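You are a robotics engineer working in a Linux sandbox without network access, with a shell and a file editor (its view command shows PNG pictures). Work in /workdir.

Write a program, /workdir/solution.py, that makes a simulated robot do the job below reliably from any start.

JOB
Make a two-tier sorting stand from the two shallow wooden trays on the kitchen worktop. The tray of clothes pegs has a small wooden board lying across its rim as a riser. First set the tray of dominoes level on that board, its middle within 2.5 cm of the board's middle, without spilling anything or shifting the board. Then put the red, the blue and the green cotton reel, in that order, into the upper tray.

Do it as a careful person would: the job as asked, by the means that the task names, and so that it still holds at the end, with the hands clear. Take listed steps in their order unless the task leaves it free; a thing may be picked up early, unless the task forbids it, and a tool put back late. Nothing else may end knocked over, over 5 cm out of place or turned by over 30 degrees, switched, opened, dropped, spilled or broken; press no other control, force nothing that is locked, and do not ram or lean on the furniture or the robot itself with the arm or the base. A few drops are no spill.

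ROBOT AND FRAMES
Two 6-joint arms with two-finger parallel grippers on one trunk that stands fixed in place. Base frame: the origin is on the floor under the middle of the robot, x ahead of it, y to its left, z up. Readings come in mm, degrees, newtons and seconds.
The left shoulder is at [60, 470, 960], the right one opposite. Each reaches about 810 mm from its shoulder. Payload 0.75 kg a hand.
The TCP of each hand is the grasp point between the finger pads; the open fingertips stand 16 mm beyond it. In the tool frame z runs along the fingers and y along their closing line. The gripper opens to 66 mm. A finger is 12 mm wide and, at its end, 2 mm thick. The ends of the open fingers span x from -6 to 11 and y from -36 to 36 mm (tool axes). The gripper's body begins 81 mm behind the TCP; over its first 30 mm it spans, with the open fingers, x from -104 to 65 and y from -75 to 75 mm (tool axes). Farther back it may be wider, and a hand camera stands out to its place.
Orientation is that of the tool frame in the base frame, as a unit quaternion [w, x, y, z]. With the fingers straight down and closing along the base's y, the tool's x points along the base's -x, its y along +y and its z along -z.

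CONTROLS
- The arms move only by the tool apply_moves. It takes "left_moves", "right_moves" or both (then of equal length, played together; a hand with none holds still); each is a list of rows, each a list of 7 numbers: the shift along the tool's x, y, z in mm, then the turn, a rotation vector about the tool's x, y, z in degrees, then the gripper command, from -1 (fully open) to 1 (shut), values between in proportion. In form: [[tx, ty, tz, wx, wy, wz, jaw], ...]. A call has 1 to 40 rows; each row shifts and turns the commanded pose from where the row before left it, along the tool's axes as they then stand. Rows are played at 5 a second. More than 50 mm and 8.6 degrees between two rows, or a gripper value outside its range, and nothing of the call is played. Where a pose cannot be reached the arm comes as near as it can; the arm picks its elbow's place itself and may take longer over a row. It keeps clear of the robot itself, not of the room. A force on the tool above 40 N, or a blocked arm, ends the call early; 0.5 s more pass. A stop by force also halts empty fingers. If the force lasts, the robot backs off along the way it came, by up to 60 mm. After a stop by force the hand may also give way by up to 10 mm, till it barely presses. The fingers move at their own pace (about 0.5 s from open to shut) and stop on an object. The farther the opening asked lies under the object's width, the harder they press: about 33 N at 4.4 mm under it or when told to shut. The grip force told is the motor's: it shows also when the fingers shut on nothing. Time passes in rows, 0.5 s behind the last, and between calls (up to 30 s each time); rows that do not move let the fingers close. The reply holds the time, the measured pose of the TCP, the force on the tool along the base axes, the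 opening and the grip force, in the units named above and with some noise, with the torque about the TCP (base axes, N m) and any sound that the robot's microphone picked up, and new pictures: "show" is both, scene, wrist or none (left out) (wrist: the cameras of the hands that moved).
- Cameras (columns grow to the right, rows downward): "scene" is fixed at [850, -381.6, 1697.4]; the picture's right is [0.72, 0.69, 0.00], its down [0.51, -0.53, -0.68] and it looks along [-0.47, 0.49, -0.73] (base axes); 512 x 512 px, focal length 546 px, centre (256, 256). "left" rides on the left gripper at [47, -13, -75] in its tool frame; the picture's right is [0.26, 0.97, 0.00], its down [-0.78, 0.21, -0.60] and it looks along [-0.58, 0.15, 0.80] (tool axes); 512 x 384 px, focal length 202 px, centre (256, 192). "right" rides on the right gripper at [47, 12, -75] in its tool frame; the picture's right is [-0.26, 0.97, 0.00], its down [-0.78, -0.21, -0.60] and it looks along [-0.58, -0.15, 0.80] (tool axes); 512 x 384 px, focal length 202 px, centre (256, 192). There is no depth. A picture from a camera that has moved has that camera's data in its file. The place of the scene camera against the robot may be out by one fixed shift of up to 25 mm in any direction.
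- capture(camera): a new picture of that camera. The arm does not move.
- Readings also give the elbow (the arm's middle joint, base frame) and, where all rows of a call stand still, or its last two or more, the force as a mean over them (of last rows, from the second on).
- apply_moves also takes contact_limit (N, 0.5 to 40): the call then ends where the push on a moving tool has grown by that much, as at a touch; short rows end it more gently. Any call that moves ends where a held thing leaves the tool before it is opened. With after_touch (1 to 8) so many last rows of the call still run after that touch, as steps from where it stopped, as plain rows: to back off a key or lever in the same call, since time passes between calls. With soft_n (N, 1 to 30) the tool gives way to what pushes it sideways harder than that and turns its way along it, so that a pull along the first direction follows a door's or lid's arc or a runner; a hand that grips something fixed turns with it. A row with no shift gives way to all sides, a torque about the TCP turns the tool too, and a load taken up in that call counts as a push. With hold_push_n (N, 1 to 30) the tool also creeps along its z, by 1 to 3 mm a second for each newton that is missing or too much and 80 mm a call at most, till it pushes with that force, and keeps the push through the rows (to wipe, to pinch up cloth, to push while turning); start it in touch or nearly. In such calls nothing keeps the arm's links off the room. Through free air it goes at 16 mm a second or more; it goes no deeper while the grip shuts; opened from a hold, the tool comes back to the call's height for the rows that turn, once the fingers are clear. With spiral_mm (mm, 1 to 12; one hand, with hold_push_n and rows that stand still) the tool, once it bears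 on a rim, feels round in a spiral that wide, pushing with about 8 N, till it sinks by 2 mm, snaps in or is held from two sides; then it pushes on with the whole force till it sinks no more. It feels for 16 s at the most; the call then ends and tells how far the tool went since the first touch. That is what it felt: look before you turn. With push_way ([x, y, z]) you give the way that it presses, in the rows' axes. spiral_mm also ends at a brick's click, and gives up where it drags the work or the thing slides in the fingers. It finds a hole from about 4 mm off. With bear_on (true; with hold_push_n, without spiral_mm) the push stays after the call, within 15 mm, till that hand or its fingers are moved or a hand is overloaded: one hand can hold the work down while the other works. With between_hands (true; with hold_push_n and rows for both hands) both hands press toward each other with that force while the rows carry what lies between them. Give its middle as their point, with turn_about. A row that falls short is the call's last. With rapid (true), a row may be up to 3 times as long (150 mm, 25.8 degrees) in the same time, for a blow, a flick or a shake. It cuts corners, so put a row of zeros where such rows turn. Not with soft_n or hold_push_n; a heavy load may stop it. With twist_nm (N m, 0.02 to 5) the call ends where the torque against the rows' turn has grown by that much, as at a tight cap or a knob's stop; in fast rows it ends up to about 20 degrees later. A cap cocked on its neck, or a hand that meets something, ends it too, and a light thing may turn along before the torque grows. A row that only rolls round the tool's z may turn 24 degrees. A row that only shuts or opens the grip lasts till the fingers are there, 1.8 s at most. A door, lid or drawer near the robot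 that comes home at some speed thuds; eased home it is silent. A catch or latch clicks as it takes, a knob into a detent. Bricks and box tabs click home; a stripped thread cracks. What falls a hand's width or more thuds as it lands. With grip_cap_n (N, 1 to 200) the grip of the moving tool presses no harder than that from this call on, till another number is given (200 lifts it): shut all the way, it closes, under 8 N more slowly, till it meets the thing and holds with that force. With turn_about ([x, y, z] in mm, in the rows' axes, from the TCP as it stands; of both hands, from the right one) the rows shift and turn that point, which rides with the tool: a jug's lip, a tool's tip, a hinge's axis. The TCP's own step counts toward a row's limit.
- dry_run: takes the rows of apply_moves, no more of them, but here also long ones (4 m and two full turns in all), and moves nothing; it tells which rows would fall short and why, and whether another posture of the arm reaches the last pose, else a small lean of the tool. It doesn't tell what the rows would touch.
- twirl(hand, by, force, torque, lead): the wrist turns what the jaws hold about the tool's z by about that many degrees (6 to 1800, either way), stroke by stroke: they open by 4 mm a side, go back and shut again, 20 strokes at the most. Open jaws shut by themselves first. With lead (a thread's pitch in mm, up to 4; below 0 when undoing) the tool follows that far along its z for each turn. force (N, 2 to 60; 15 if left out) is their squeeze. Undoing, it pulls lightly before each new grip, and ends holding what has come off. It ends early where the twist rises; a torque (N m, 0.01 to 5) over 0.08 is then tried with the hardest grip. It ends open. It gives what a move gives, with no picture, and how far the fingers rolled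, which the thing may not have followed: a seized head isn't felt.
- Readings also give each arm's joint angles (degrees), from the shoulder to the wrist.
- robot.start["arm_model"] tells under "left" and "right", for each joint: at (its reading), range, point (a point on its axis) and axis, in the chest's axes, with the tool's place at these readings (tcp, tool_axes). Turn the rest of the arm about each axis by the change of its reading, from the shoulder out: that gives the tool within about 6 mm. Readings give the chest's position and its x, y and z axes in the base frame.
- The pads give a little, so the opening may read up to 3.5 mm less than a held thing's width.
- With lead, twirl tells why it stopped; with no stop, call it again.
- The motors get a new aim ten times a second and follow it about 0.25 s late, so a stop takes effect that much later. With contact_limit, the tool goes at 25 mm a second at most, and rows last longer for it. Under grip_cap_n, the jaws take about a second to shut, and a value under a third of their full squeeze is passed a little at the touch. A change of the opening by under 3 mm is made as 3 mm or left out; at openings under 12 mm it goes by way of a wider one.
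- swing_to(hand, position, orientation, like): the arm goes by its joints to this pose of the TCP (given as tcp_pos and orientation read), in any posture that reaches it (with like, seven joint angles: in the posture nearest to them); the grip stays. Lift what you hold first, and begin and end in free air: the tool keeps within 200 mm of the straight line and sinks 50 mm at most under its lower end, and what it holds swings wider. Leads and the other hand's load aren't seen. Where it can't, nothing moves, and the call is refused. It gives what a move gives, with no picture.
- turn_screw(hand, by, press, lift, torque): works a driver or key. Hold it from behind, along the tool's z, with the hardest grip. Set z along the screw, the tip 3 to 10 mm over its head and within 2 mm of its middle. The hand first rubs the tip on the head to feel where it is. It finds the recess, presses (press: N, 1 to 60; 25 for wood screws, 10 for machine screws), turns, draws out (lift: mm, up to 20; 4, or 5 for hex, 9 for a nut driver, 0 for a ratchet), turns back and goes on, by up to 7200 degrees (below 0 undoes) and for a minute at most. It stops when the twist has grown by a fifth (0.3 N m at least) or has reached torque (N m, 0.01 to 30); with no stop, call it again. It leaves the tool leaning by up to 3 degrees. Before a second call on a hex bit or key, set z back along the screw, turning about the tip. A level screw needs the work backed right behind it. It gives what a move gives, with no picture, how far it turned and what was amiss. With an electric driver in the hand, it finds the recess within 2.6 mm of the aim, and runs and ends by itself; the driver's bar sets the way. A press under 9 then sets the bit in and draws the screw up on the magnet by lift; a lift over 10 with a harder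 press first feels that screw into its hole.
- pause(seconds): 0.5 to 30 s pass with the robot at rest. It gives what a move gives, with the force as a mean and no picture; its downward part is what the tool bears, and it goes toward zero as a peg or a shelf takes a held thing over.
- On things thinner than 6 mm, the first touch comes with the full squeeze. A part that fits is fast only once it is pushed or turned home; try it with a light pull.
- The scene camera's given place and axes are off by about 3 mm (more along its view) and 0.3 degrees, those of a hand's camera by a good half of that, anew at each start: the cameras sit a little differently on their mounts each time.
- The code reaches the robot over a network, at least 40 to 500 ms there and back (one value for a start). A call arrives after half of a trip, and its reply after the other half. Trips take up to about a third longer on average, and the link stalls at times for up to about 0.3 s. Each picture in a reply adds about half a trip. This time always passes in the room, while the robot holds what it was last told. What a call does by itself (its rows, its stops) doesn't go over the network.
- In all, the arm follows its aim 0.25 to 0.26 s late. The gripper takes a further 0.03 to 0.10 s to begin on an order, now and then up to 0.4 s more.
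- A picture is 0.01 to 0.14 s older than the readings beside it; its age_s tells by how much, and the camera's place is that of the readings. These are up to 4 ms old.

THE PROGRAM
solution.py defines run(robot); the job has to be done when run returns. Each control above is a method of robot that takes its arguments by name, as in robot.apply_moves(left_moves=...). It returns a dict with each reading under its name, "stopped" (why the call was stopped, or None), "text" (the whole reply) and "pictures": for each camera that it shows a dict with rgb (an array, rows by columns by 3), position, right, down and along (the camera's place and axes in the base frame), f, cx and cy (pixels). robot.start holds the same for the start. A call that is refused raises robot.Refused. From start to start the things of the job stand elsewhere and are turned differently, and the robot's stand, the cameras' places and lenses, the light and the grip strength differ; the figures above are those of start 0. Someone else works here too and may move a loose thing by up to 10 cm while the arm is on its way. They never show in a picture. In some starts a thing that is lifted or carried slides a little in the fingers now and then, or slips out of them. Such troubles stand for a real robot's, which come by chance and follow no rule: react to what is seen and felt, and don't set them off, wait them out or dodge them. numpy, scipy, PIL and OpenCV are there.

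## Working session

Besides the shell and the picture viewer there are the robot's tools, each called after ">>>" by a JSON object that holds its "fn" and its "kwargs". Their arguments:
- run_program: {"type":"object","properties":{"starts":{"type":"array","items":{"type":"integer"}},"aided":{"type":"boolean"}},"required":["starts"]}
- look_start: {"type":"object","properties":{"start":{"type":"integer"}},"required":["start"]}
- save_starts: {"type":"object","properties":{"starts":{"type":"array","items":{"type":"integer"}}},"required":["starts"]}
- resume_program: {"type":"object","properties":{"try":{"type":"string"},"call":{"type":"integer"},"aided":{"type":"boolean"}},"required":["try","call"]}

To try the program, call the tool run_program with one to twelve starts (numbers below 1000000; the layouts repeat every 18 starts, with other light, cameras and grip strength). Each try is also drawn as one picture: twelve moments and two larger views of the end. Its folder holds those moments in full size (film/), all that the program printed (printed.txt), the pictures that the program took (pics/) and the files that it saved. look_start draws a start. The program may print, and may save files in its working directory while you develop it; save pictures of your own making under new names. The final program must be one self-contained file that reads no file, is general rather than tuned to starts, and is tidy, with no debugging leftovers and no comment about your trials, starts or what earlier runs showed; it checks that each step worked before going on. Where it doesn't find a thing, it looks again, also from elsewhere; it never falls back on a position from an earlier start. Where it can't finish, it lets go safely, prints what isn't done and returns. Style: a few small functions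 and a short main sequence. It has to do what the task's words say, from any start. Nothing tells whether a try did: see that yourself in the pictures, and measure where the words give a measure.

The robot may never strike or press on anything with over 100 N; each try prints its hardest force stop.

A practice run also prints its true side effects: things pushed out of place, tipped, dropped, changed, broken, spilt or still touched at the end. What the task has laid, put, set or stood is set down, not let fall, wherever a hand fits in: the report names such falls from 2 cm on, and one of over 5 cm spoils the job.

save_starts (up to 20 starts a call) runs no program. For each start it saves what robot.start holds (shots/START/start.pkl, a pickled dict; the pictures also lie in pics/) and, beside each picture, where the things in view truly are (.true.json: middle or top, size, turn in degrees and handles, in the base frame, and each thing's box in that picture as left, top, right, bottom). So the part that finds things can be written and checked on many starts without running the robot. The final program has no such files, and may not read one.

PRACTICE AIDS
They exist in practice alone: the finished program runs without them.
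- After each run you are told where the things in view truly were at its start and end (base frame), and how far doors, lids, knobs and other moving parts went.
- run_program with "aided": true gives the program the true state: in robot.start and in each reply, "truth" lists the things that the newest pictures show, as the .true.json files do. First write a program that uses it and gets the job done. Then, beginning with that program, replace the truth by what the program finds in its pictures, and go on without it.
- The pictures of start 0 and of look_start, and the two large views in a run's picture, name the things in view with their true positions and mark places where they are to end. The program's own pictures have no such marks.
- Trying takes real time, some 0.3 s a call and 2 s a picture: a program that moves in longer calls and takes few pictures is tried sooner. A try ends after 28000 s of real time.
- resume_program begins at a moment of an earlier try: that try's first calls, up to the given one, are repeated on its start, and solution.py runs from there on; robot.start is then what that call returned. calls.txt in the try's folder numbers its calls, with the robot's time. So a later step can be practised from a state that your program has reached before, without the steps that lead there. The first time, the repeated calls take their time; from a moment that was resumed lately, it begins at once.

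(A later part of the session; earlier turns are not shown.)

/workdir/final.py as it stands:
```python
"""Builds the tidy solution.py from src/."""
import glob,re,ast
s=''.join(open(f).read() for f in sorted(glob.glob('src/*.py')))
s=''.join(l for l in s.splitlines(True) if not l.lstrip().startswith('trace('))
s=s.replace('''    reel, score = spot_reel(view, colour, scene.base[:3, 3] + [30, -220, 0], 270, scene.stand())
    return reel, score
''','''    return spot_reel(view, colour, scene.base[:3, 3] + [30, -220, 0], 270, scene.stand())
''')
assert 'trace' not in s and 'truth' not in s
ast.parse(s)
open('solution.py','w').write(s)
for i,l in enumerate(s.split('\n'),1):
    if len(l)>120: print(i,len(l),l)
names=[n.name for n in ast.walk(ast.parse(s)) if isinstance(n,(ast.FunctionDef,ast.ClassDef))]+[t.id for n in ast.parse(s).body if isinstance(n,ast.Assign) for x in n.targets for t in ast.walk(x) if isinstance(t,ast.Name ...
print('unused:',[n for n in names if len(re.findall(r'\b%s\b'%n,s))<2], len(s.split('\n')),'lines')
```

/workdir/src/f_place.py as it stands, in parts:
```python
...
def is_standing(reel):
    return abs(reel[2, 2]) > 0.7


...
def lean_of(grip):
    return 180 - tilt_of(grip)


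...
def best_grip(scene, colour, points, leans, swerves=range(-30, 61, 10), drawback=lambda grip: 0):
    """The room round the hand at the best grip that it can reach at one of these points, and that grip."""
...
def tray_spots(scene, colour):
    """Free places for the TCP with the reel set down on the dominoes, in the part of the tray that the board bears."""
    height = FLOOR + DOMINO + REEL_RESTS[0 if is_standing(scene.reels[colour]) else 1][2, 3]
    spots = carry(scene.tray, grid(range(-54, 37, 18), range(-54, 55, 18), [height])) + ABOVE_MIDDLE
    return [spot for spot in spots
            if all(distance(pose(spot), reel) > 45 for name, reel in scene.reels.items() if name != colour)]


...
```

```bash
cd /workdir && sed -n 800,1140p solution.py
```

```text
            return True
        if not scene.is_up() and scene.tray[0, 3] > scene.base[0, 3] + 60:
            draw_forward(scene)
        else:
            lift_onto_board(scene)
    return False


# ---------------------------------------------------------------- room for the hand

REEL_SHAPE = (slab([28, 28, REEL_HEIGHT], -REEL_HEIGHT / 2), None)
ABOVE_MIDDLE = 10 * UP
AMPLE = 14.0


def is_standing(reel):
    return abs(reel[2, 2]) > 0.7


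def opening_for(reel):
    return 48.0 if is_standing(reel) else 58.0


def hand_points(width):
    """Points on the outside of the right hand, in tool axes: fingers, rail, front bracket and camera."""
    fingers = [[x, side * (width / 2 + y), z]
               for z, front, back, thick in ((16, -6, 11, 3), (0, -9, 13, 8), (-18, -13, 16, 14), (-36, -17, 20, 20),
                                             (-55, -22, 25, 26))
               for x in (front, back) for y in (0, thick) for side in (-1, 1)]
    return np.vstack([fingers, grid([-35, 0, 35], range(-75, 76, 15), [-81, -111]),
                      grid([-60, -85, -110], [-33, 0, 33], [-95, -130]), grid([40, 53], [0, 12, 25], [-70]),
                      grid([65], [0, 12, 25], [-80])])


def clearance(grip, hand, boxes):
    """The least distance between the points of the hand and the (box, pose) pairs, on its way in along its fingers."""
    points = carry(grip, np.vstack([hand - [0, 0, back] for back in (0, 12, 25, 45, 70)]))
    least = np.inf
    for box, frame in boxes:
        local = (points - frame[:3, 3]) @ frame[:3, :3]
        outside = np.maximum(box[0] - local, local - box[1])
        least = min(least, (np.linalg.norm(np.maximum(outside, 0), axis=1) + np.minimum(outside.max(1), 0)).min())
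    return least


def obstacles(scene, colour):
    """The solid parts of the stand, other than its floors, and the other reels."""
    bodies = scene.stand() + [(REEL_SHAPE, reel) for name, reel in scene.reels.items() if name != colour]
    return [(box, frame) for (boxes, _), frame in bodies for box in boxes if box[1][2] - box[0][2] > FLOOR]


def lean_of(grip):
    return 180 - tilt_of(grip)


def hover_over(grip):
    return drawn_back(moved(grip, 50 * UP), 15)


def room_for(scene, colour):
    """A function that tells how much room the hand has at a grip on that reel, as far as more room is of use."""
    boxes, hand = obstacles(scene, colour), hand_points(opening_for(scene.reels[colour]))
    return lambda grip: min(clearance(grip, hand, boxes), AMPLE)


def best_grip(scene, colour, points, leans, swerves=range(-30, 61, 10), drawback=lambda grip: 0):
    """The room round the hand at the best grip that it can reach at one of these points, and that grip."""
    arm, room_at, options = scene.right, room_for(scene, colour), []
    for point, lean, swerve in itertools.product(points, leans, swerves):
        grip = pose(point, leaning(arm.heading_to(point) + swerve, lean))
        if max(arm.stretch(grip), arm.stretch(drawn_back(grip, 75))) < 0:
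            room, strain = room_at(grip), max(arm.stretch(hover_over(grip)) + 15, 0)
            far = np.linalg.norm(arm.from_shoulder(point))
            options.append((room - 0.02 * abs(swerve) + 0.02 * far - 0.1 * strain - drawback(grip), room, grip))
    return max(options, key=lambda option: option[0], default=(0, -np.inf, None))[1:]


def tray_spots(scene, colour):
    """Free places for the TCP with the reel set down on the dominoes, in the part of the tray that the board bears."""
    height = FLOOR + DOMINO + REEL_RESTS[0 if is_standing(scene.reels[colour]) else 1][2, 3]
    spots = carry(scene.tray, grid(range(-54, 37, 18), range(-54, 55, 18), [height])) + ABOVE_MIDDLE
    return [spot for spot in spots
            if all(distance(pose(spot), reel) > 45 for name, reel in scene.reels.items() if name != colour)]


def leans_for(arm, point):
    """Leans of the hand, the first of them the least with which it comfortably reaches the point."""
    reaching = [lean for lean in range(25, 41, 5) if arm.stretch(pose(point, leaning(arm.heading_to(point), lean))) < 0]
    return sorted(range(15, 46, 5), key=lambda lean: abs(lean - min(reaching, default=40) - 1))


def way_clear(scene, reel):
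    """The level shift after which a reel close by the stand can be lifted past the board's end."""
    place, half = carry(np.linalg.inv(scene.base), reel[:3, 3])[:2], np.maximum(PEG_TRAY, BOARD)[:2] / 2
    outside = place - np.clip(place, 20 - half, half - 20)
    return scene.base[:3, :2] @ unit(outside) * max(REEL_RADIUS + 45 - np.linalg.norm(outside), 0)


def standing_grip(scene, colour, points):
    """A grip on a standing reel, whose lean has to serve for setting it into the tray as well."""
    best = -np.inf, None
    for lean in leans_for(scene.right, scene.tray[:3, 3] + 45 * UP):
        room, grip = best_grip(scene, colour, points, [lean])
        if room > best[0]:
            room = min(room, best_grip(scene, colour, tray_spots(scene, colour), [lean])[0])
        if room > best[0]:
            best = room, grip
        if best[0] >= AMPLE - 2:
            break
    return best


def lying_grip(scene, colour, points):
    """A grip on a lying reel: by its ends if possible, since what it has rolled against lies at its side."""
    def drawback(grip):
        endwise = abs(scene.reels[colour][:3, 2] @ grip[:3, 1])
        alike = sum(distance(grip, miss) < 20 and abs(grip[:3, 1] @ miss[:3, 1]) > 0.95 for miss in scene.missed_grips)
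        return (0 if endwise > 0.97 else 4 if endwise < 0.25 else 7) + 0.03 * lean_of(grip) + 5 * alike

    return best_grip(scene, colour, points, range(10, 46, 5), range(-50, 111, 10), drawback)


def plan_grip(scene, colour):
    """A grip on the reel with room for the hand, or None if there is none."""
    reel = scene.reels[colour]
    points = [reel[:3, 3] + ABOVE_MIDDLE + unit(way_clear(scene, reel)) * (0 if is_standing(reel) else 5)]
    room, grip = (standing_grip if is_standing(reel) else lying_grip)(scene, colour, points)
    return grip if room > 0 else None


# ---------------------------------------------------------------- the reels

def is_in_tray(scene, reel):
    place = carry(np.linalg.inv(scene.tray), reel[:3, 3])
    return bool(np.all(abs(place[:2]) < TRAY[:2] / 2 - WALL - 8) and 0 < place[2] < TRAY[2])


def reel_in_tray(scene, view, colour):
    reel, score = spot_reel(view, colour, scene.tray[:3, 3] + (FLOOR + DOMINO) * UP, 108)
    return (reel, score) if score > 0 and is_in_tray(scene, reel) else (None, 0.0)


def reel_on_worktop(scene, view, colour):
    return spot_reel(view, colour, scene.base[:3, 3] + [30, -220, 0], 270, scene.stand())


def views_of_reels(scene, with_scene_camera):
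    """Pictures to look for reels in: from the scene camera, and then from the right hand at several places."""
    arm = scene.right
    if with_scene_camera:
        arm.park()
        yield scene.view()
    arm.width = WIDE
    for shift in ([-50, -150, 100], [-50, -250, 60], [0, 0, RISER_TOP + 30], [50, -150, 60], [0, -300, 60]):
        point = scene.base[:3, 3] + shift
        arm.travel(arm.lookout(point, arm.heading_to(point), (20, 30, 40)), 20)
        yield arm.view()


def find_reel(scene, colour, with_scene_camera):
    """Looks for the reel on the worktop and in the tray till it is sure of it, and keeps the best sighting."""
    best = None, LIKELY
    for view in views_of_reels(scene, with_scene_camera):
        sightings = best, reel_on_worktop(scene, view, colour), reel_in_tray(scene, view, colour)
        best = max(sightings, key=lambda sighting: sighting[1])
        if best[1] > SURE:
            break
    if best[0] is not None:
        scene.reels[colour] = best[0]
    return best[0] is not None


def note_reels(scene, view, colours):
    """Takes note of these reels if the picture shows them on the worktop, and they are new or have been moved."""
    for colour in colours:
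        last = scene.reels.get(colour)
        if last is None or not is_in_tray(scene, last):
            reel, score = reel_on_worktop(scene, view, colour)
            if score > LIKELY and last is None or score > SURE and distance(reel, last) > 25:
                scene.reels[colour] = reel


def reel_close_by(scene, view, colour):
    """The reel near its last place. If it looks too large for the worktop, it has rolled onto the kitchen scale."""
    last = scene.reels[colour][:3, 3]
    around = np.array([*last[:2], scene.base[2, 3]])
    low, high = (spot_reel(view, colour, around + height * UP, 130, scene.stand()) for height in (0, SCALE_TOP))
    lead = 0.9 if last[2] - around[2] > SCALE_TOP + 10 else 1.5
    return high if high[1] > max(0.7, lead * low[1]) else low


def correct_grip(scene, colour, grip):
    """The grip put right by a look from the hand, or None if the reel is gone or the grip has to be planned anew."""
    view, last = scene.right.view(), scene.reels[colour]
    reel, score = reel_close_by(scene, view, colour)
    if score < LIKELY or score < SURE and distance(reel, last) > 25:
        del scene.reels[colour]
        return None
    corrected, room_at = moved(grip, (reel - last)[:3, 3]), room_for(scene, colour)
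    cramped = room_at(corrected) < min(room_at(grip), 10) - 4
    if cramped or distance(reel, last) > 25 or abs(reel[:3, 2] @ last[:3, 2]) < 0.9:
        scene.reels[colour] = reel
        return None
    note_reels(scene, view, set(HUES) - {colour})
    return corrected


def take_reel(scene, colour):
    """Closes in on the reel by sight and grips it."""
    arm, planned = scene.right, plan_grip(scene, colour)
    arm.width = opening = opening_for(scene.reels[colour])
    if planned is None or not arm.travel(drawn_back(planned, 75), 8):
        del scene.reels[colour]
        return False
    for back, speed in ((38, 60), (0, 40)):
        grip = correct_grip(scene, colour, planned)
        if grip is None or not arm.go(drawn_back(grip, back), 3, speed=speed):
            break
    else:
        arm.fingers(0)
        if holds_reel(arm):
            return True
        scene.missed_grips.append(planned)
    arm.let_go(opening)
    return False


def holds_reel(arm):
    return arm.width == 0 and 18 < arm.opening < 46.5


def domino_support(view, points):
    """For each point, level with the dominoes' faces, the share of a reel's foot that they would bear there."""
    foot = np.vstack([radius * circle(12) for radius in (6, 11, 14)]) @ np.eye(2, 3)
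    pixels = view.project(points[:, None] + foot)
    light = sample(cv2.morphologyEx(view.rgb[..., 2], cv2.MORPH_CLOSE, np.ones((13, 13))), pixels)
    low, high = np.percentile(light, [5, 95])
    return (np.clip((light - low) / (high - low + 1) * 3 - 1, 0, 1) * view.inside(pixels)).mean(1)


def lower_reel(scene, colour, put, hold):
    """Sets the held reel down at that place, allowing for any slide. A standing one goes onto a domino near by."""
    arm, room_at = scene.right, room_for(scene, colour)
    ticks = range(-18, 19, 3) if is_standing(scene.reels[colour]) else [0]
    view, shifts = arm.view(), grid(ticks, ticks, [0])
    support = domino_support(view, [*put[:2, 3], scene.tray[2, 3] + FLOOR + DOMINO] + shifts)
    cramp = [AMPLE - room_at(moved(put, shift)) + max(arm.stretch(moved(put, shift)) + 15, 0) / 2 for shift in shifts]
    shift = shifts[np.argmax(support - 0.0004 * (shifts ** 2).sum(1) - 0.03 * np.array(cramp))]
    put = moved(put, shift + reel_slide(view, colour, arm.tool @ hold) * UP)
    arm.land(moved(put, -2 * UP), 35)


def put_reel(scene, colour):
    """Sets the held reel into the upper tray or, if the hand can't get there, back on the worktop."""
    arm, reel = scene.right, scene.reels[colour]
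    hold = np.linalg.inv(arm.tool) @ pose(arm.tool[:3, 3] - ABOVE_MIDDLE, reel[:3, :3])
    taken = moved(arm.tool, way_clear(scene, reel))
    if distance(taken, arm.tool) > 3:
        arm.go(moved(taken, 12 * UP), 6, speed=50)
    scene.follow()
    _, put = best_grip(scene, colour, tray_spots(scene, colour), [lean_of(taken)] if is_standing(reel) else (20, 30, 40))
    arrived = put is not None and any(arm.travel(hover_over(put), 8) for _ in range(3) if holds_reel(arm))
    if arrived and holds_reel(arm):
        lower_reel(scene, colour, put, hold)
    elif holds_reel(arm):
        arm.travel(moved(taken, 25 * UP))
        arm.land(taken, 25)
    else:
        print(f'The {colour} reel slipped out of the fingers.')
    was_held, scene.reels[colour] = holds_reel(arm), arm.tool @ hold
    arm.let_go(opening_for(reel))
    seen, score = reel_in_tray(scene, arm.view(), colour)
    if score > LIKELY:
        scene.reels[colour] = seen
    elif not find_reel(scene, colour, True) and not was_held:
        del scene.reels[colour]


def move_reel(scene, colour):
    for attempt in range(8):
        if colour in scene.reels or find_reel(scene, colour, attempt % 3 != 2):
            if is_in_tray(scene, scene.reels[colour]):
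                return True
            if take_reel(scene, colour):
                put_reel(scene, colour)
    return False


def ready_right_hand(scene):
    """Finds the true pose of the right hand from a look at the upper tray."""
    arm, middle = scene.right, scene.tray[:3, 3] + 30 * UP
    arm.offset = scene.left.offset
    return any(arm.travel(arm.lookout(middle, arm.heading_to(middle) + swerve), 15)
               and arm.align(TRAY_SHAPE, scene.tray, [(BASE_SHAPE, scene.base)]) for swerve in (0, 20, -20))


# ---------------------------------------------------------------- the job

def do_job(scene, undone):
    """Takes the steps in their order, and strikes each off the list once it is seen to be done."""
    if not stack_trays(scene):
        return
    undone.pop(0)
    note_reels(scene, scene.view(), HUES)
    ready_right_hand(scene)
    for colour in HUES:
        if not move_reel(scene, colour):
            return
        undone.pop(0)
    scene.park()
    if not stack_trays(scene):
        undone.append('the domino tray no longer stands on the middle of the board')


def stand_down(scene):
    """Sets down whatever a hand still holds, and takes both hands clear."""
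    for arm in (scene.left, scene.right):
        if arm.width == 0:
            arm.glide((WORKTOP - arm.tool[2, 3]) * UP, speed=25, contact_limit=15)
            arm.let_go(WIDE)
        arm.park()


def run(robot):
    scene = Scene(robot)
    undone = ['the domino tray is not on the board']
    undone += [f'the {colour} reel is not in the upper tray' for colour in HUES]
    try:
        do_job(scene, undone)
    except robot.Refused as refusal:
        print('The robot refused a move:', refusal)
    stand_down(scene)
    print('Not done: ' + '; '.join(undone) if undone else 'Done.')
```

```bash
cd /workdir && python3 - <<'E'
p='src/f_place.py'
s=open(p).read()
old="""    _, put = best_grip(scene, colour, tray_spots(scene, colour), [lean_of(taken)] if is_standing(reel) else (20, 30, 40))
"""
new="""    leans = [lean_of(taken)] if is_standing(reel) else (20, 30, 40)
    _, put = best_grip(scene, colour, tray_spots(scene, colour), leans)
"""
assert old in s
open(p,'w').write(s.replace(old,new))
p='final.py'
s=open(p).read()
s=s.replace("assert 'trace' not in s","s=re.sub(r'\\n{4,}','\\n\\n\\n',s)\nassert 'trace' not in s")
open(p,'w').write(s)
E
python3 final.py && python3 -m pyflakes solution.py 2>&1 | head; cp solution.py final_v3.py
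```

```text
unused: ['run'] 1133 lines
python3.13: No module named pyflakes
```

>>> {"fn": "run_program", "kwargs": {"starts": [2024,2025,2026,2027,2028,2029,2030,2031,2032,2033,2034,2035]}}

```text
start 2024: the program ran to its end; ended at 158 s after 117 calls; force stops 1, the hardest at 40 N; side effects: none; picture: runs/037_start2024/film.png
truly, at the start (base frame, mm): domino box middle [345.0, 393.0, 935.0], turned -90.0 degrees; bare bread board middle [370.0, 20.0, 973.0], turned -90.0 degrees; cotton reel middle [444.0, -171.0, 924.0], turned -65.0 degrees; cotton reel middle [398.0, -299.0, 924.0], turned -129.0 degrees; cotton reel middle [499.0, -158.0, 924.0], turned -140.0 degrees; clothes peg middle [264.0, -23.0, 916.0], turned -86.0 degrees; clothes peg middle [290.0, -25.0, 916.0], turned -86.0 degrees; clothes peg middle [319.0, -25.0, 916.0], turned -94.0 degrees; clothes peg middle [319.0, 63.0, 916.0], turned -96.0 degrees; clothes peg middle [292.0, 62.0, 916.0], turned -85.0 degrees; clothes peg middle [264.0, 62.0, 916.0], turned -95.0 degrees; clothes peg middle [403.0, 65.0, 916.0], turned -92.0 degrees; peg box middle [370.0, 20.0, 935.0], turned -90.0 degrees; clothes peg middle [403.0, -20.0, 916.0], turned -93.0 degrees; 2-5 domino middle [324.0, 336.0, 914.0], turned -90.0 degrees; 1-4 domino middle [288.0, 337.0, 914.0], turned -90.0 degrees
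truly, at the end (base frame, mm): domino box middle [375.0, 21.0, 1011.0], turned -90.0 degrees; bare bread board middle [370.0, 20.0, 973.0], turned -90.0 degrees; cotton reel middle [356.0, 18.0, 1013.0], turned -52.0 degrees; cotton reel middle [352.0, 77.0, 1013.0], turned -86.0 degrees; cotton reel middle [425.0, -19.0, 1013.0], turned -78.0 degrees; water jug middle [587.0, 454.0, 985.0], turned -10.0 degrees; batter jug middle [578.0, 722.0, 965.0], turned 20.0 degrees; enamel bowl middle [635.0, -610.0, 945.0], turned 180.0 degrees; mug middle [571.0, -374.0, 948.0], turned -170.0 degrees
truly, parts that move: kitchen scale tare button slides from 0 (shut) to 2 (open) mm: -0 at the start, -0 to -0 on the way, -0 at the end; Cumin drawer slides from 0 (shut) to 101 (open) mm: 0 at the start, 0 to 0 on the way, 0 at the end; Pepper drawer slides from 0 (shut) to 101 (open) mm: 0 at the start, 0 to 0 on the way, 0 at the end
Done.

start 2025: the program ran to its end; ended at 213 s after 141 calls; force stops 0; side effects: none; picture: runs/037_start2025/film.png
truly, at the start (base frame, mm): domino box middle [399.0, 206.0, 935.0], turned -90.0 degrees; bare bread board middle [370.0, -30.0, 973.0], turned -90.0 degrees; cotton reel middle [416.0, -179.0, 924.0], turned 162.0 degrees; cotton reel middle [454.0, -273.0, 924.0], turned -127.0 degrees; cotton reel middle [365.0, -200.0, 924.0], turned -20.0 degrees; clothes peg middle [292.0, 12.0, 916.0], turned -85.0 degrees; clothes peg middle [264.0, 12.0, 916.0], turned -95.0 degrees; clothes peg middle [319.0, 13.0, 916.0], turned -96.0 degrees; 0-4 domino middle [308.0, 151.0, 914.0], turned -90.0 degrees; 1-4 domino middle [342.0, 150.0, 914.0], turned -90.0 degrees; clothes peg middle [290.0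, -75.0, 916.0], turned -86.0 degrees; clothes peg middle [319.0, -75.0, 916.0], turned -94.0 degrees; peg box middle [370.0, -30.0, 935.0], turned -90.0 degrees; 2-5 domino middle [378.0, 149.0, 914.0], turned -90.0 degrees; clothes peg middle [264.0, -73.0, 916.0], turned -86.0 degrees; 0-2 domino middle [308.0, 207.0, 914.0], turned -90.0 degrees
truly, at the end (base frame, mm): domino box middle [369.0, -28.0, 1011.0], turned -90.0 degrees; bare bread board middle [370.0, -30.0, 973.0], turned -90.0 degrees; cotton reel middle [387.0, -35.0, 1013.0], turned -145.0 degrees; cotton reel middle [318.0, 20.0, 1013.0], turned -94.0 degrees; cotton reel middle [416.0, 17.0, 1013.0], turned -20.0 degrees; water jug middle [587.0, 404.0, 985.0], turned -10.0 degrees; enamel bowl middle [635.0, -660.0, 945.0], turned 180.0 degrees
truly, parts that move: kitchen scale tare button slides from 0 (shut) to 2 (open) mm: -0 at the start, -0 to -0 on the way, -0 at the end
Done.

start 2026: the program ran to its end; ended at 232 s after 143 calls; force stops 0; side effects: none; picture: runs/037_start2026/film.png
truly, at the start (base frame, mm): domino box middle [334.0, 373.0, 935.0], turned -90.0 degrees; bare bread board middle [370.0, -30.0, 973.0], turned -90.0 degrees; cotton reel middle [443.0, -241.0, 924.0], turned 125.0 degrees; cotton reel middle [400.0, -366.0, 924.0], turned -106.0 degrees; cotton reel middle [288.0, -311.0, 924.0], turned 132.0 degrees; clothes peg middle [264.0, 12.0, 916.0], turned -95.0 degrees; clothes peg middle [292.0, 12.0, 916.0], turned -85.0 degrees; clothes peg middle [319.0, 13.0, 916.0], turned -96.0 degrees; peg box middle [370.0, -30.0, 935.0], turned -90.0 degrees; clothes peg middle [264.0, -73.0, 916.0], turned -86.0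 degrees; clothes peg middle [290.0, -75.0, 916.0], turned -86.0 degrees; clothes peg middle [319.0, -75.0, 916.0], turned -94.0 degrees; clothes peg middle [434.0, 13.0, 916.0], turned -92.0 degrees; clothes peg middle [462.0, 12.0, 916.0], turned -85.0 degrees; 1-4 domino middle [277.0, 317.0, 914.0], turned -90.0 degrees; 2-5 domino middle [313.0, 316.0, 914.0], turned -90.0 degrees
truly, at the end (base frame, mm): domino box middle [369.0, -33.0, 1011.0], turned -91.0 degrees; bare bread board middle [370.0, -30.0, 973.0], turned -90.0 degrees; cotton reel middle [415.0, 16.0, 1013.0], turned 93.0 degrees; cotton reel middle [352.0, 24.0, 1013.0], turned -61.0 degrees; cotton reel middle [418.0, -36.0, 1013.0], turned 151.0 degrees; batter jug middle [578.0, 672.0, 965.0], turned 20.0 degrees; mug middle [571.0, -423.0, 948.0], turned -170.0 degrees; water jug middle [586.0, 404.0, 985.0], turned -10.0 degrees; enamel bowl middle [635.0, -660.0, 945.0], turned 180.0 degrees
truly, parts that move: kitchen scale tare button slides from 0 (shut) to 2 (open) mm: -0 at the start, -0 to -0 on the way, -0 at the end
Done.

start 2027: the program ran to its end; ended at 231 s after 141 calls; force stops 0; side effects: none; picture: runs/037_start2027/film.png
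truly, at the start (base frame, mm): domino box middle [511.0, 268.0, 935.0], turned -90.0 degrees; bare bread board middle [420.0, 20.0, 973.0], turned -90.0 degrees; cotton reel middle [417.0, -125.0, 924.0], turned 70.0 degrees; cotton reel middle [452.0, -311.0, 924.0], turned -40.0 degrees; cotton reel middle [430.0, -249.0, 924.0], turned 112.0 degrees; clothes peg middle [314.0, 62.0, 916.0], turned -95.0 degrees; clothes peg middle [342.0, 62.0, 916.0], turned -85.0 degrees; clothes peg middle [369.0, 63.0, 916.0], turned -96.0 degrees; clothes peg middle [314.0, -23.0, 916.0], turned -86.0 degrees; clothes peg middle [340.0, -25.0, 916.0], turned -86.0 degrees; peg box middle [420.0, 20.0, 935.0], turned -90.0 degrees; clothes peg middle [369.0, -25.0, 916.0], turned -94.0 degrees; 0-4 domino middle [420.0, 213.0, 914.0], turned -90.0 degrees; clothes peg middle [484.0, 63.0, 916.0], turned -92.0 degrees; 1-4 domino middle [454.0, 212.0, 914.0], turned -90.0 degrees; 0-2 domino middle [420.0, 269.0, 914.0], turned -90.0 degrees
truly, at the end (base frame, mm): domino box middle [420.0, 21.0, 1011.0], turned -91.0 degrees; bare bread board middle [420.0, 20.0, 973.0], turned -90.0 degrees; cotton reel middle [394.0, -2.0, 1013.0], turned 57.0 degrees; cotton reel middle [435.0, 29.0, 1013.0], turned -11.0 degrees; cotton reel middle [452.0, -25.0, 1013.0], turned 158.0 degrees; water jug middle [637.0, 454.0, 985.0], turned -10.0 degrees
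truly, parts that move: kitchen scale tare button slides from 0 (shut) to 2 (open) mm: -0 at the start, -0 to -0 on the way, -0 at the end; Cumin drawer slides from 0 (shut) to 101 (open) mm: 0 at the start, 0 to 0 on the way, 0 at the end
Done.

start 2028: the program ran to its end; ended at 171 s after 123 calls; force stops 0; side effects: none; picture: runs/037_start2028/film.png
truly, at the start (base frame, mm): domino box middle [343.0, 163.0, 935.0], turned -90.0 degrees; bare bread board middle [370.0, -80.0, 973.0], turned -90.0 degrees; cotton reel middle [481.0, -233.0, 924.0], turned -77.0 degrees; cotton reel middle [365.0, -358.0, 924.0], turned 48.0 degrees; cotton reel middle [388.0, -292.0, 924.0], turned -127.0 degrees; clothes peg middle [290.0, -125.0, 916.0], turned -86.0 degrees; clothes peg middle [264.0, -123.0, 916.0], turned -86.0 degrees; peg box middle [370.0, -80.0, 935.0], turned -90.0 degrees; clothes peg middle [292.0, -38.0, 916.0], turned -85.0 degrees; clothes peg middle [264.0, -38.0, 916.0], turned -95.0 degrees; clothes peg middle [462.0, -121.0, 916.0], turned -88.0 degrees; clothes peg middle [462.0, -38.0, 916.0], turned -85.0 degrees; 0-6 domino middle [288.0, 219.0, 914.0], turned -90.0 degrees; 1-6 domino middle [323.0, 219.0, 914.0], turned -90.0 degrees; 0-0 domino middle [252.0, 218.0, 914.0], turned -90.0 degrees; 3-3 domino middle [358.0, 218.0, 914.0], turned -90.0 degrees
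truly, at the end (base frame, mm): domino box middle [373.0, -80.0, 1011.0], turned -90.0 degrees; bare bread board middle [370.0, -80.0, 973.0], turned -90.0 degrees; cotton reel middle [424.0, -32.0, 1013.0], turned -88.0 degrees; cotton reel middle [391.0, -78.0, 1013.0], turned 77.0 degrees; cotton reel middle [344.0, -31.0, 1013.0], turned -99.0 degrees; mug middle [571.0, -474.0, 948.0], turned -170.0 degrees; teaspoon middle [560.0, -350.0, 909.0], turned -170.0 degrees; water jug middle [587.0, 354.0, 985.0], turned -10.0 degrees
truly, parts that move: kitchen scale tare button slides from 0 (shut) to 2 (open) mm: -0 at the start, -0 to -0 on the way, -0 at the end; Nutmeg drawer slides from 0 (shut) to 101 (open) mm: 0 at the start, 0 to 0 on the way, 0 at the end
Done.

start 2029: the program ran to its end; ended at 204 s after 116 calls; force stops 0; side effects: none; picture: runs/037_start2029/film.png
truly, at the start (base frame, mm): domino box middle [345.0, 312.0, 935.0], turned -90.0 degrees; bare bread board middle [370.0, -30.0, 973.0], turned -90.0 degrees; cotton reel middle [354.0, -206.0, 924.0], turned -37.0 degrees; cotton reel middle [440.0, -342.0, 924.0], turned 34.0 degrees; cotton reel middle [435.0, -267.0, 924.0], turned -18.0 degrees; clothes peg middle [264.0, -73.0, 916.0], turned -86.0 degrees; clothes peg middle [290.0, -75.0, 916.0], turned -86.0 degrees; clothes peg middle [292.0, 12.0, 916.0], turned -85.0 degrees; clothes peg middle [264.0, 12.0, 916.0], turned -95.0 degrees; clothes peg middle [319.0, 13.0, 916.0], turned -96.0 degrees; clothes peg middle [319.0, -75.0, 916.0], turned -94.0 degrees; peg box middle [370.0, -30.0, 935.0], turned -90.0 degrees; clothes peg middle [403.0, 15.0, 916.0], turned -92.0 degrees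; clothes peg middle [403.0, -70.0, 916.0], turned -93.0 degrees; clothes peg middle [434.0, 13.0, 916.0], turned -92.0 degrees; clothes peg middle [430.0, -71.0, 916.0], turned -94.0 degrees
truly, at the end (base frame, mm): domino box middle [370.0, -30.0, 1011.0], turned -91.0 degrees; bare bread board middle [370.0, -30.0, 973.0], turned -90.0 degrees; cotton reel middle [390.0, 25.0, 1013.0], turned -13.0 degrees; cotton reel middle [422.0, -31.0, 1013.0], turned 72.0 degrees; cotton reel middle [326.0, 17.0, 1013.0], turned 13.0 degrees; batter jug middle [578.0, 672.0, 965.0], turned 20.0 degrees; mug middle [571.0, -423.0, 948.0], turned -170.0 degrees; water jug middle [586.0, 404.0, 985.0], turned -10.0 degrees; enamel bowl middle [635.0, -660.0, 945.0], turned 180.0 degrees
truly, parts that move: kitchen scale tare button slides from 0 (shut) to 2 (open) mm: -0 at the start, -0 to -0 on the way, -0 at the end
Done.

start 2030: the program ran to its end; ended at 168 s after 114 calls; force stops 0; side effects: none; picture: runs/037_start2030/film.png
truly, at the start (base frame, mm): domino box middle [333.0, 315.0, 935.0], turned -90.0 degrees; bare bread board middle [370.0, -30.0, 973.0], turned -90.0 degrees; cotton reel middle [457.0, -315.0, 924.0], turned -54.0 degrees; cotton reel middle [353.0, -294.0, 924.0], turned 163.0 degrees; cotton reel middle [301.0, -284.0, 924.0], turned -166.0 degrees; clothes peg middle [264.0, 12.0, 916.0], turned -95.0 degrees; clothes peg middle [292.0, 12.0, 916.0], turned -85.0 degrees; clothes peg middle [319.0, 13.0, 916.0], turned -96.0 degrees; peg box middle [370.0, -30.0, 935.0], turned -90.0 degrees; clothes peg middle [264.0, -73.0, 916.0], turned -86.0 degrees; clothes peg middle [290.0, -75.0,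 916.0], turned -86.0 degrees; clothes peg middle [319.0, -75.0, 916.0], turned -94.0 degrees; 1-4 domino middle [276.0, 259.0, 914.0], turned -90.0 degrees; 2-5 domino middle [312.0, 258.0, 914.0], turned -90.0 degrees; clothes peg middle [434.0, 13.0, 916.0], turned -92.0 degrees; 0-4 domino middle [242.0, 260.0, 914.0], turned -90.0 degrees
truly, at the end (base frame, mm): domino box middle [369.0, -30.0, 1011.0], turned -92.0 degrees; bare bread board middle [370.0, -30.0, 973.0], turned -90.0 degrees; cotton reel middle [388.0, 20.0, 1013.0], turned -16.0 degrees; cotton reel middle [415.0, -35.0, 1013.0], turned -142.0 degrees; cotton reel middle [350.0, -21.0, 1013.0], turned -145.0 degrees; batter jug middle [578.0, 672.0, 965.0], turned 20.0 degrees; mug middle [571.0, -423.0, 948.0], turned -170.0 degrees; water jug middle [586.0, 404.0, 985.0], turned -10.0 degrees; enamel bowl middle [635.0, -660.0, 945.0], turned 180.0 degrees
truly, parts that move: kitchen scale tare button slides from 0 (shut) to 2 (open) mm: -0 at the start, -0 to -0 on the way, -0 at the end
Done.

start 2031: the program ran to its end; ended at 184 s after 129 calls; force stops 0; side effects: none; picture: runs/037_start2031/film.png
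truly, at the start (base frame, mm): domino box middle [396.0, 251.0, 935.0], turned -90.0 degrees; bare bread board middle [420.0, 20.0, 973.0], turned -90.0 degrees; cotton reel middle [548.0, -130.0, 924.0], turned -169.0 degrees; cotton reel middle [473.0, -277.0, 924.0], turned -113.0 degrees; cotton reel middle [377.0, -290.0, 924.0], turned -129.0 degrees; clothes peg middle [314.0, 62.0, 916.0], turned -95.0 degrees; clothes peg middle [342.0, 62.0, 916.0], turned -85.0 degrees; 0-4 domino middle [305.0, 196.0, 914.0], turned -90.0 degrees; clothes peg middle [314.0, -23.0, 916.0], turned -86.0 degrees; clothes peg middle [369.0, 63.0, 916.0], turned -96.0 degrees; clothes peg middle [340.0, -25.0, 916.0], turned -86.0 degrees; 1-4 domino middle [339.0, 195.0, 914.0], turned -90.0 degrees; clothes peg middle [369.0, -25.0, 916.0], turned -94.0 degrees; 2-5 domino middle [375.0, 194.0, 914.0], turned -90.0 degrees; 0-2 domino middle [305.0, 252.0, 914.0], turned -90.0 degrees; 1-2 domino middle [341.0, 251.0, 914.0], turned -90.0 degrees
truly, at the end (base frame, mm): domino box middle [419.0, 20.0, 1011.0], turned -90.0 degrees; bare bread board middle [420.0, 20.0, 973.0], turned -90.0 degrees; cotton reel middle [399.0, -1.0, 1013.0], turned -162.0 degrees; cotton reel middle [433.0, 32.0, 1013.0], turned -87.0 degrees; cotton reel middle [380.0, 74.0, 1013.0], turned -99.0 degrees
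truly, parts that move: kitchen scale tare button slides from 0 (shut) to 2 (open) mm: -0 at the start, -0 to -0 on the way, -0 at the end
Done.

start 2032: the program ran to its end; ended at 204 s after 117 calls; force stops 0; side effects: none; picture: runs/037_start2032/film.png
truly, at the start (base frame, mm): domino box middle [401.0, 185.0, 935.0], turned -90.0 degrees; bare bread board middle [370.0, -30.0, 973.0], turned -90.0 degrees; cotton reel middle [416.0, -211.0, 924.0], turned -145.0 degrees; cotton reel middle [342.0, -255.0, 924.0], turned -47.0 degrees; cotton reel middle [374.0, -330.0, 924.0], turned 109.0 degrees; 0-4 domino middle [310.0, 130.0, 914.0], turned -90.0 degrees; 1-4 domino middle [344.0, 129.0, 914.0], turned -90.0 degrees; clothes peg middle [292.0, 12.0, 916.0], turned -85.0 degrees; clothes peg middle [264.0, 12.0, 916.0], turned -95.0 degrees; clothes peg middle [319.0, 13.0, 916.0], turned -96.0 degrees; 0-2 domino middle [310.0, 186.0, 914.0], turned -90.0 degrees; 2-5 domino middle [380.0, 128.0, 914.0], turned -90.0 degrees; 1-2 domino middle [346.0, 185.0, 914.0], turned -90.0 degrees; clothes peg middle [290.0, -75.0, 916.0], turned -86.0 degrees; clothes peg middle [264.0, -73.0, 916.0], turned -86.0 degrees; 2-3 domino middle [381.0, 184.0, 914.0], turned -90.0 degrees
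truly, at the end (base frame, mm): domino box middle [370.0, -27.0, 1011.0], turned -90.0 degrees; bare bread board middle [370.0, -30.0, 973.0], turned -90.0 degrees; cotton reel middle [384.0, 13.0, 1013.0], turned -127.0 degrees; cotton reel middle [423.0, -41.0, 1013.0], turned -24.0 degrees; cotton reel middle [352.0, -22.0, 1013.0], turned 140.0 degrees; batter jug middle [578.0, 672.0, 965.0], turned 20.0 degrees; water jug middle [586.0, 404.0, 985.0], turned -10.0 degrees; enamel bowl middle [635.0, -660.0, 945.0], turned 180.0 degrees
truly, parts that move: kitchen scale tare button slides from 0 (shut) to 2 (open) mm: -0 at the start, -0 to -0 on the way, -0 at the end
Done.

start 2033: the program ran to its end; ended at 218 s after 140 calls; force stops 0; side effects: none; picture: runs/037_start2033/film.png
truly, at the start (base frame, mm): domino box middle [510.0, 268.0, 935.0], turned -90.0 degrees; bare bread board middle [370.0, 20.0, 973.0], turned -90.0 degrees; cotton reel middle [394.0, -253.0, 924.0], turned 140.0 degrees; cotton reel middle [396.0, -308.0, 924.0], turned 21.0 degrees; cotton reel middle [353.0, -174.0, 924.0], turned -47.0 degrees; clothes peg middle [292.0, 62.0, 916.0], turned -85.0 degrees; clothes peg middle [264.0, 62.0, 916.0], turned -95.0 degrees; clothes peg middle [319.0, 63.0, 916.0], turned -96.0 degrees; peg box middle [370.0, 20.0, 935.0], turned -90.0 degrees; clothes peg middle [264.0, -23.0, 916.0], turned -86.0 degrees; clothes peg middle [290.0, -25.0, 916.0], turned -86.0 degrees; clothes peg middle [319.0, -25.0, 916.0], turned -94.0 degrees; clothes peg middle [403.0, 65.0, 916.0], turned -92.0 degrees; clothes peg middle [434.0, 63.0, 916.0], turned -92.0 degrees; clothes peg middle [403.0, -20.0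, 916.0], turned -93.0 degrees; clothes peg middle [462.0, 62.0, 916.0], turned -85.0 degrees
truly, at the end (base frame, mm): domino box middle [369.0, 18.0, 1011.0], turned -92.0 degrees; bare bread board middle [370.0, 20.0, 973.0], turned -90.0 degrees; cotton reel middle [391.0, 23.0, 1013.0], turned 123.0 degrees; cotton reel middle [331.0, 14.0, 1013.0], turned 47.0 degrees; cotton reel middle [415.0, -24.0, 1013.0], turned -8.0 degrees; water jug middle [587.0, 454.0, 985.0], turned -10.0 degrees; batter jug middle [578.0, 722.0, 965.0], turned 20.0 degrees; enamel bowl middle [635.0, -610.0, 945.0], turned 180.0 degrees
truly, parts that move: kitchen scale tare button slides from 0 (shut) to 2 (open) mm: -0 at the start, -0 to -0 on the way, -0 at the end; Cumin drawer slides from 0 (shut) to 101 (open) mm: 0 at the start, 0 to 0 on the way, 0 at the end
Done.

start 2034: the program ran to its end; ended at 156 s after 117 calls; force stops 0; side effects: none; picture: runs/037_start2034/film.png
truly, at the start (base frame, mm): domino box middle [542.0, 239.0, 935.0], turned -90.0 degrees; bare bread board middle [520.0, 20.0, 973.0], turned -90.0 degrees; cotton reel middle [558.0, -225.0, 924.0], turned -59.0 degrees; cotton reel middle [467.0, -213.0, 924.0], turned 51.0 degrees; cotton reel middle [623.0, -176.0, 924.0], turned -45.0 degrees; clothes peg middle [414.0, -23.0, 916.0], turned -86.0 degrees; clothes peg middle [440.0, -25.0, 916.0], turned -86.0 degrees; clothes peg middle [469.0, -25.0, 916.0], turned -94.0 degrees; clothes peg middle [414.0, 62.0, 916.0], turned -95.0 degrees; clothes peg middle [500.0, -22.0, 916.0], turned -93.0 degrees; peg box middle [520.0, 20.0, 935.0], turned -90.0 degrees; clothes peg middle [580.0, -22.0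, 916.0], turned -94.0 degrees
truly, at the end (base frame, mm): domino box middle [518.0, 21.0, 1011.0], turned -91.0 degrees; bare bread board middle [520.0, 20.0, 973.0], turned -90.0 degrees; cotton reel middle [523.0, 8.0, 1013.0], turned -28.0 degrees; cotton reel middle [465.0, -9.0, 1013.0], turned 112.0 degrees; cotton reel middle [464.0, 30.0, 1013.0], turned 11.0 degrees
truly, parts that move: kitchen scale tare button slides from 0 (shut) to 2 (open) mm: -0 at the start, -0 to -0 on the way, -0 at the end; Pepper drawer slides from 0 (shut) to 101 (open) mm: 0 at the start, 0 to 0 on the way, 0 at the end
Done.

start 2035: the program ran to its end; ended at 155 s after 116 calls; force stops 0; side effects: none; picture: runs/037_start2035/film.png
truly, at the start (base frame, mm): domino box middle [410.0, 255.0, 935.0], turned -90.0 degrees; bare bread board middle [370.0, 20.0, 973.0], turned -90.0 degrees; cotton reel middle [458.0, -181.0, 924.0], turned 116.0 degrees; cotton reel middle [359.0, -334.0, 924.0], turned 151.0 degrees; cotton reel middle [328.0, -262.0, 924.0], turned -169.0 degrees; clothes peg middle [292.0, 62.0, 916.0], turned -85.0 degrees; clothes peg middle [264.0, 62.0, 916.0], turned -95.0 degrees; clothes peg middle [319.0, 63.0, 916.0], turned -96.0 degrees; peg box middle [370.0, 20.0, 935.0], turned -90.0 degrees; clothes peg middle [290.0, -25.0, 916.0], turned -86.0 degrees; clothes peg middle [264.0, -23.0, 916.0], turned -86.0 degrees; 0-4 domino middle [319.0, 200.0, 914.0], turned -90.0 degrees; 1-4 domino middle [353.0, 199.0, 914.0], turned -90.0 degrees; clothes peg middle [434.0, 63.0, 916.0], turned -92.0 degrees; 2-5 domino middle [389.0, 198.0, 914.0], turned -90.0 degrees; clothes peg middle [430.0, -22.0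, 916.0], turned -94.0 degrees
truly, at the end (base frame, mm): domino box middle [369.0, 17.0, 1011.0], turned -91.0 degrees; bare bread board middle [370.0, 20.0, 973.0], turned -90.0 degrees; cotton reel middle [381.0, 7.0, 1013.0], turned 131.0 degrees; cotton reel middle [317.0, 69.0, 1013.0], turned -178.0 degrees; cotton reel middle [308.0, 16.0, 1013.0], turned -114.0 degrees; water jug middle [587.0, 454.0, 985.0], turned -10.0 degrees; batter jug middle [578.0, 722.0, 965.0], turned 20.0 degrees; mug middle [571.0, -374.0, 948.0], turned -170.0 degrees; enamel bowl middle [635.0, -610.0, 945.0], turned 180.0 degrees
truly, parts that move: kitchen scale tare button slides from 0 (shut) to 2 (open) mm: -0 at the start, -0 to -0 on the way, -0 at the end; Cumin drawer slides from 0 (shut) to 101 (open) mm: 0 at the start, 0 to 0 on the way, 0 at the end; Pepper drawer slides from 0 (shut) to 101 (open) mm: 0 at the start, 0 to 0 on the way, 0 at the end
Done.
```

View /workdir/runs/037_start2024/film.png

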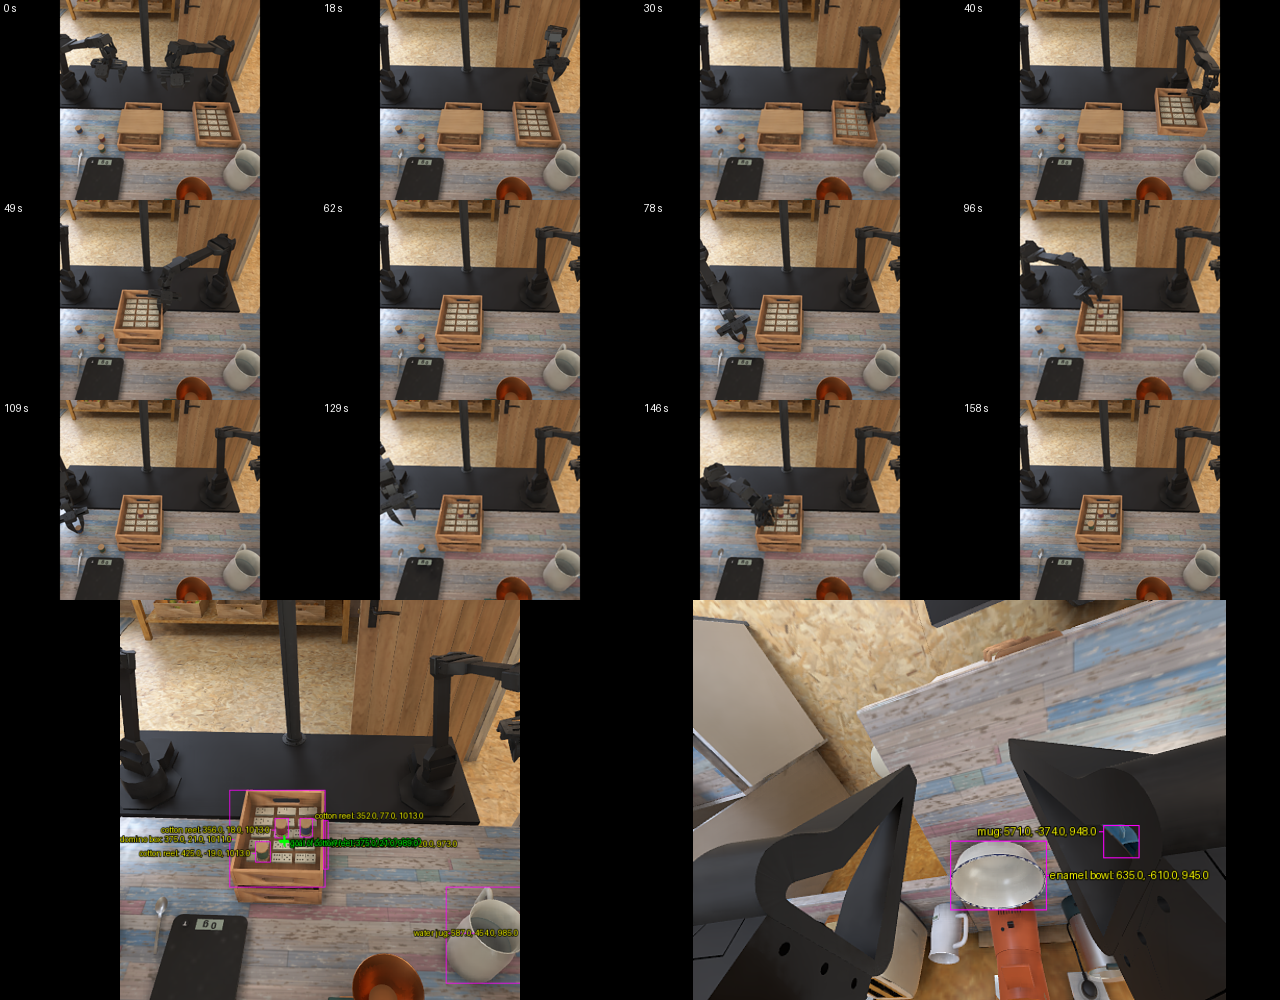

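```bash
cd /workdir && ls runs/037_start2024 runs/037_start2024/film | head -40; head -5 runs/037_start2024/calls.txt; grep -n -i "stop\|force" runs/037_start2024/calls.txt | head; for d in runs/037_*; do echo $d $(cat $d/printed.txt | tr '\n' '|' | cut -c1-200); done
```

```text
runs/037_start2024:
calls.txt
film
film.png
pics
printed.txt
solution.py

runs/037_start2024/film:
00_0s.png
01_18s.png
02_30s.png
03_40s.png
04_49s.png
05_62s.png
06_78s.png
07_96s.png
08_109s.png
09_129s.png
10_146s.png
11_158s.png
1 2.2 s swing_to
2 4.7 s swing_to
3 4.8 s capture
4 18.3 s apply_moves
5 18.4 s capture
runs/037_start2024 Done.|
runs/037_start2025 Done.|
runs/037_start2026 Done.|
runs/037_start2027 Done.|
runs/037_start2028 Done.|
runs/037_start2029 Done.|
runs/037_start2030 Done.|
runs/037_start2031 Done.|
runs/037_start2032 Done.|
runs/037_start2033 Done.|
runs/037_start2034 Done.|
runs/037_start2035 Done.|
```

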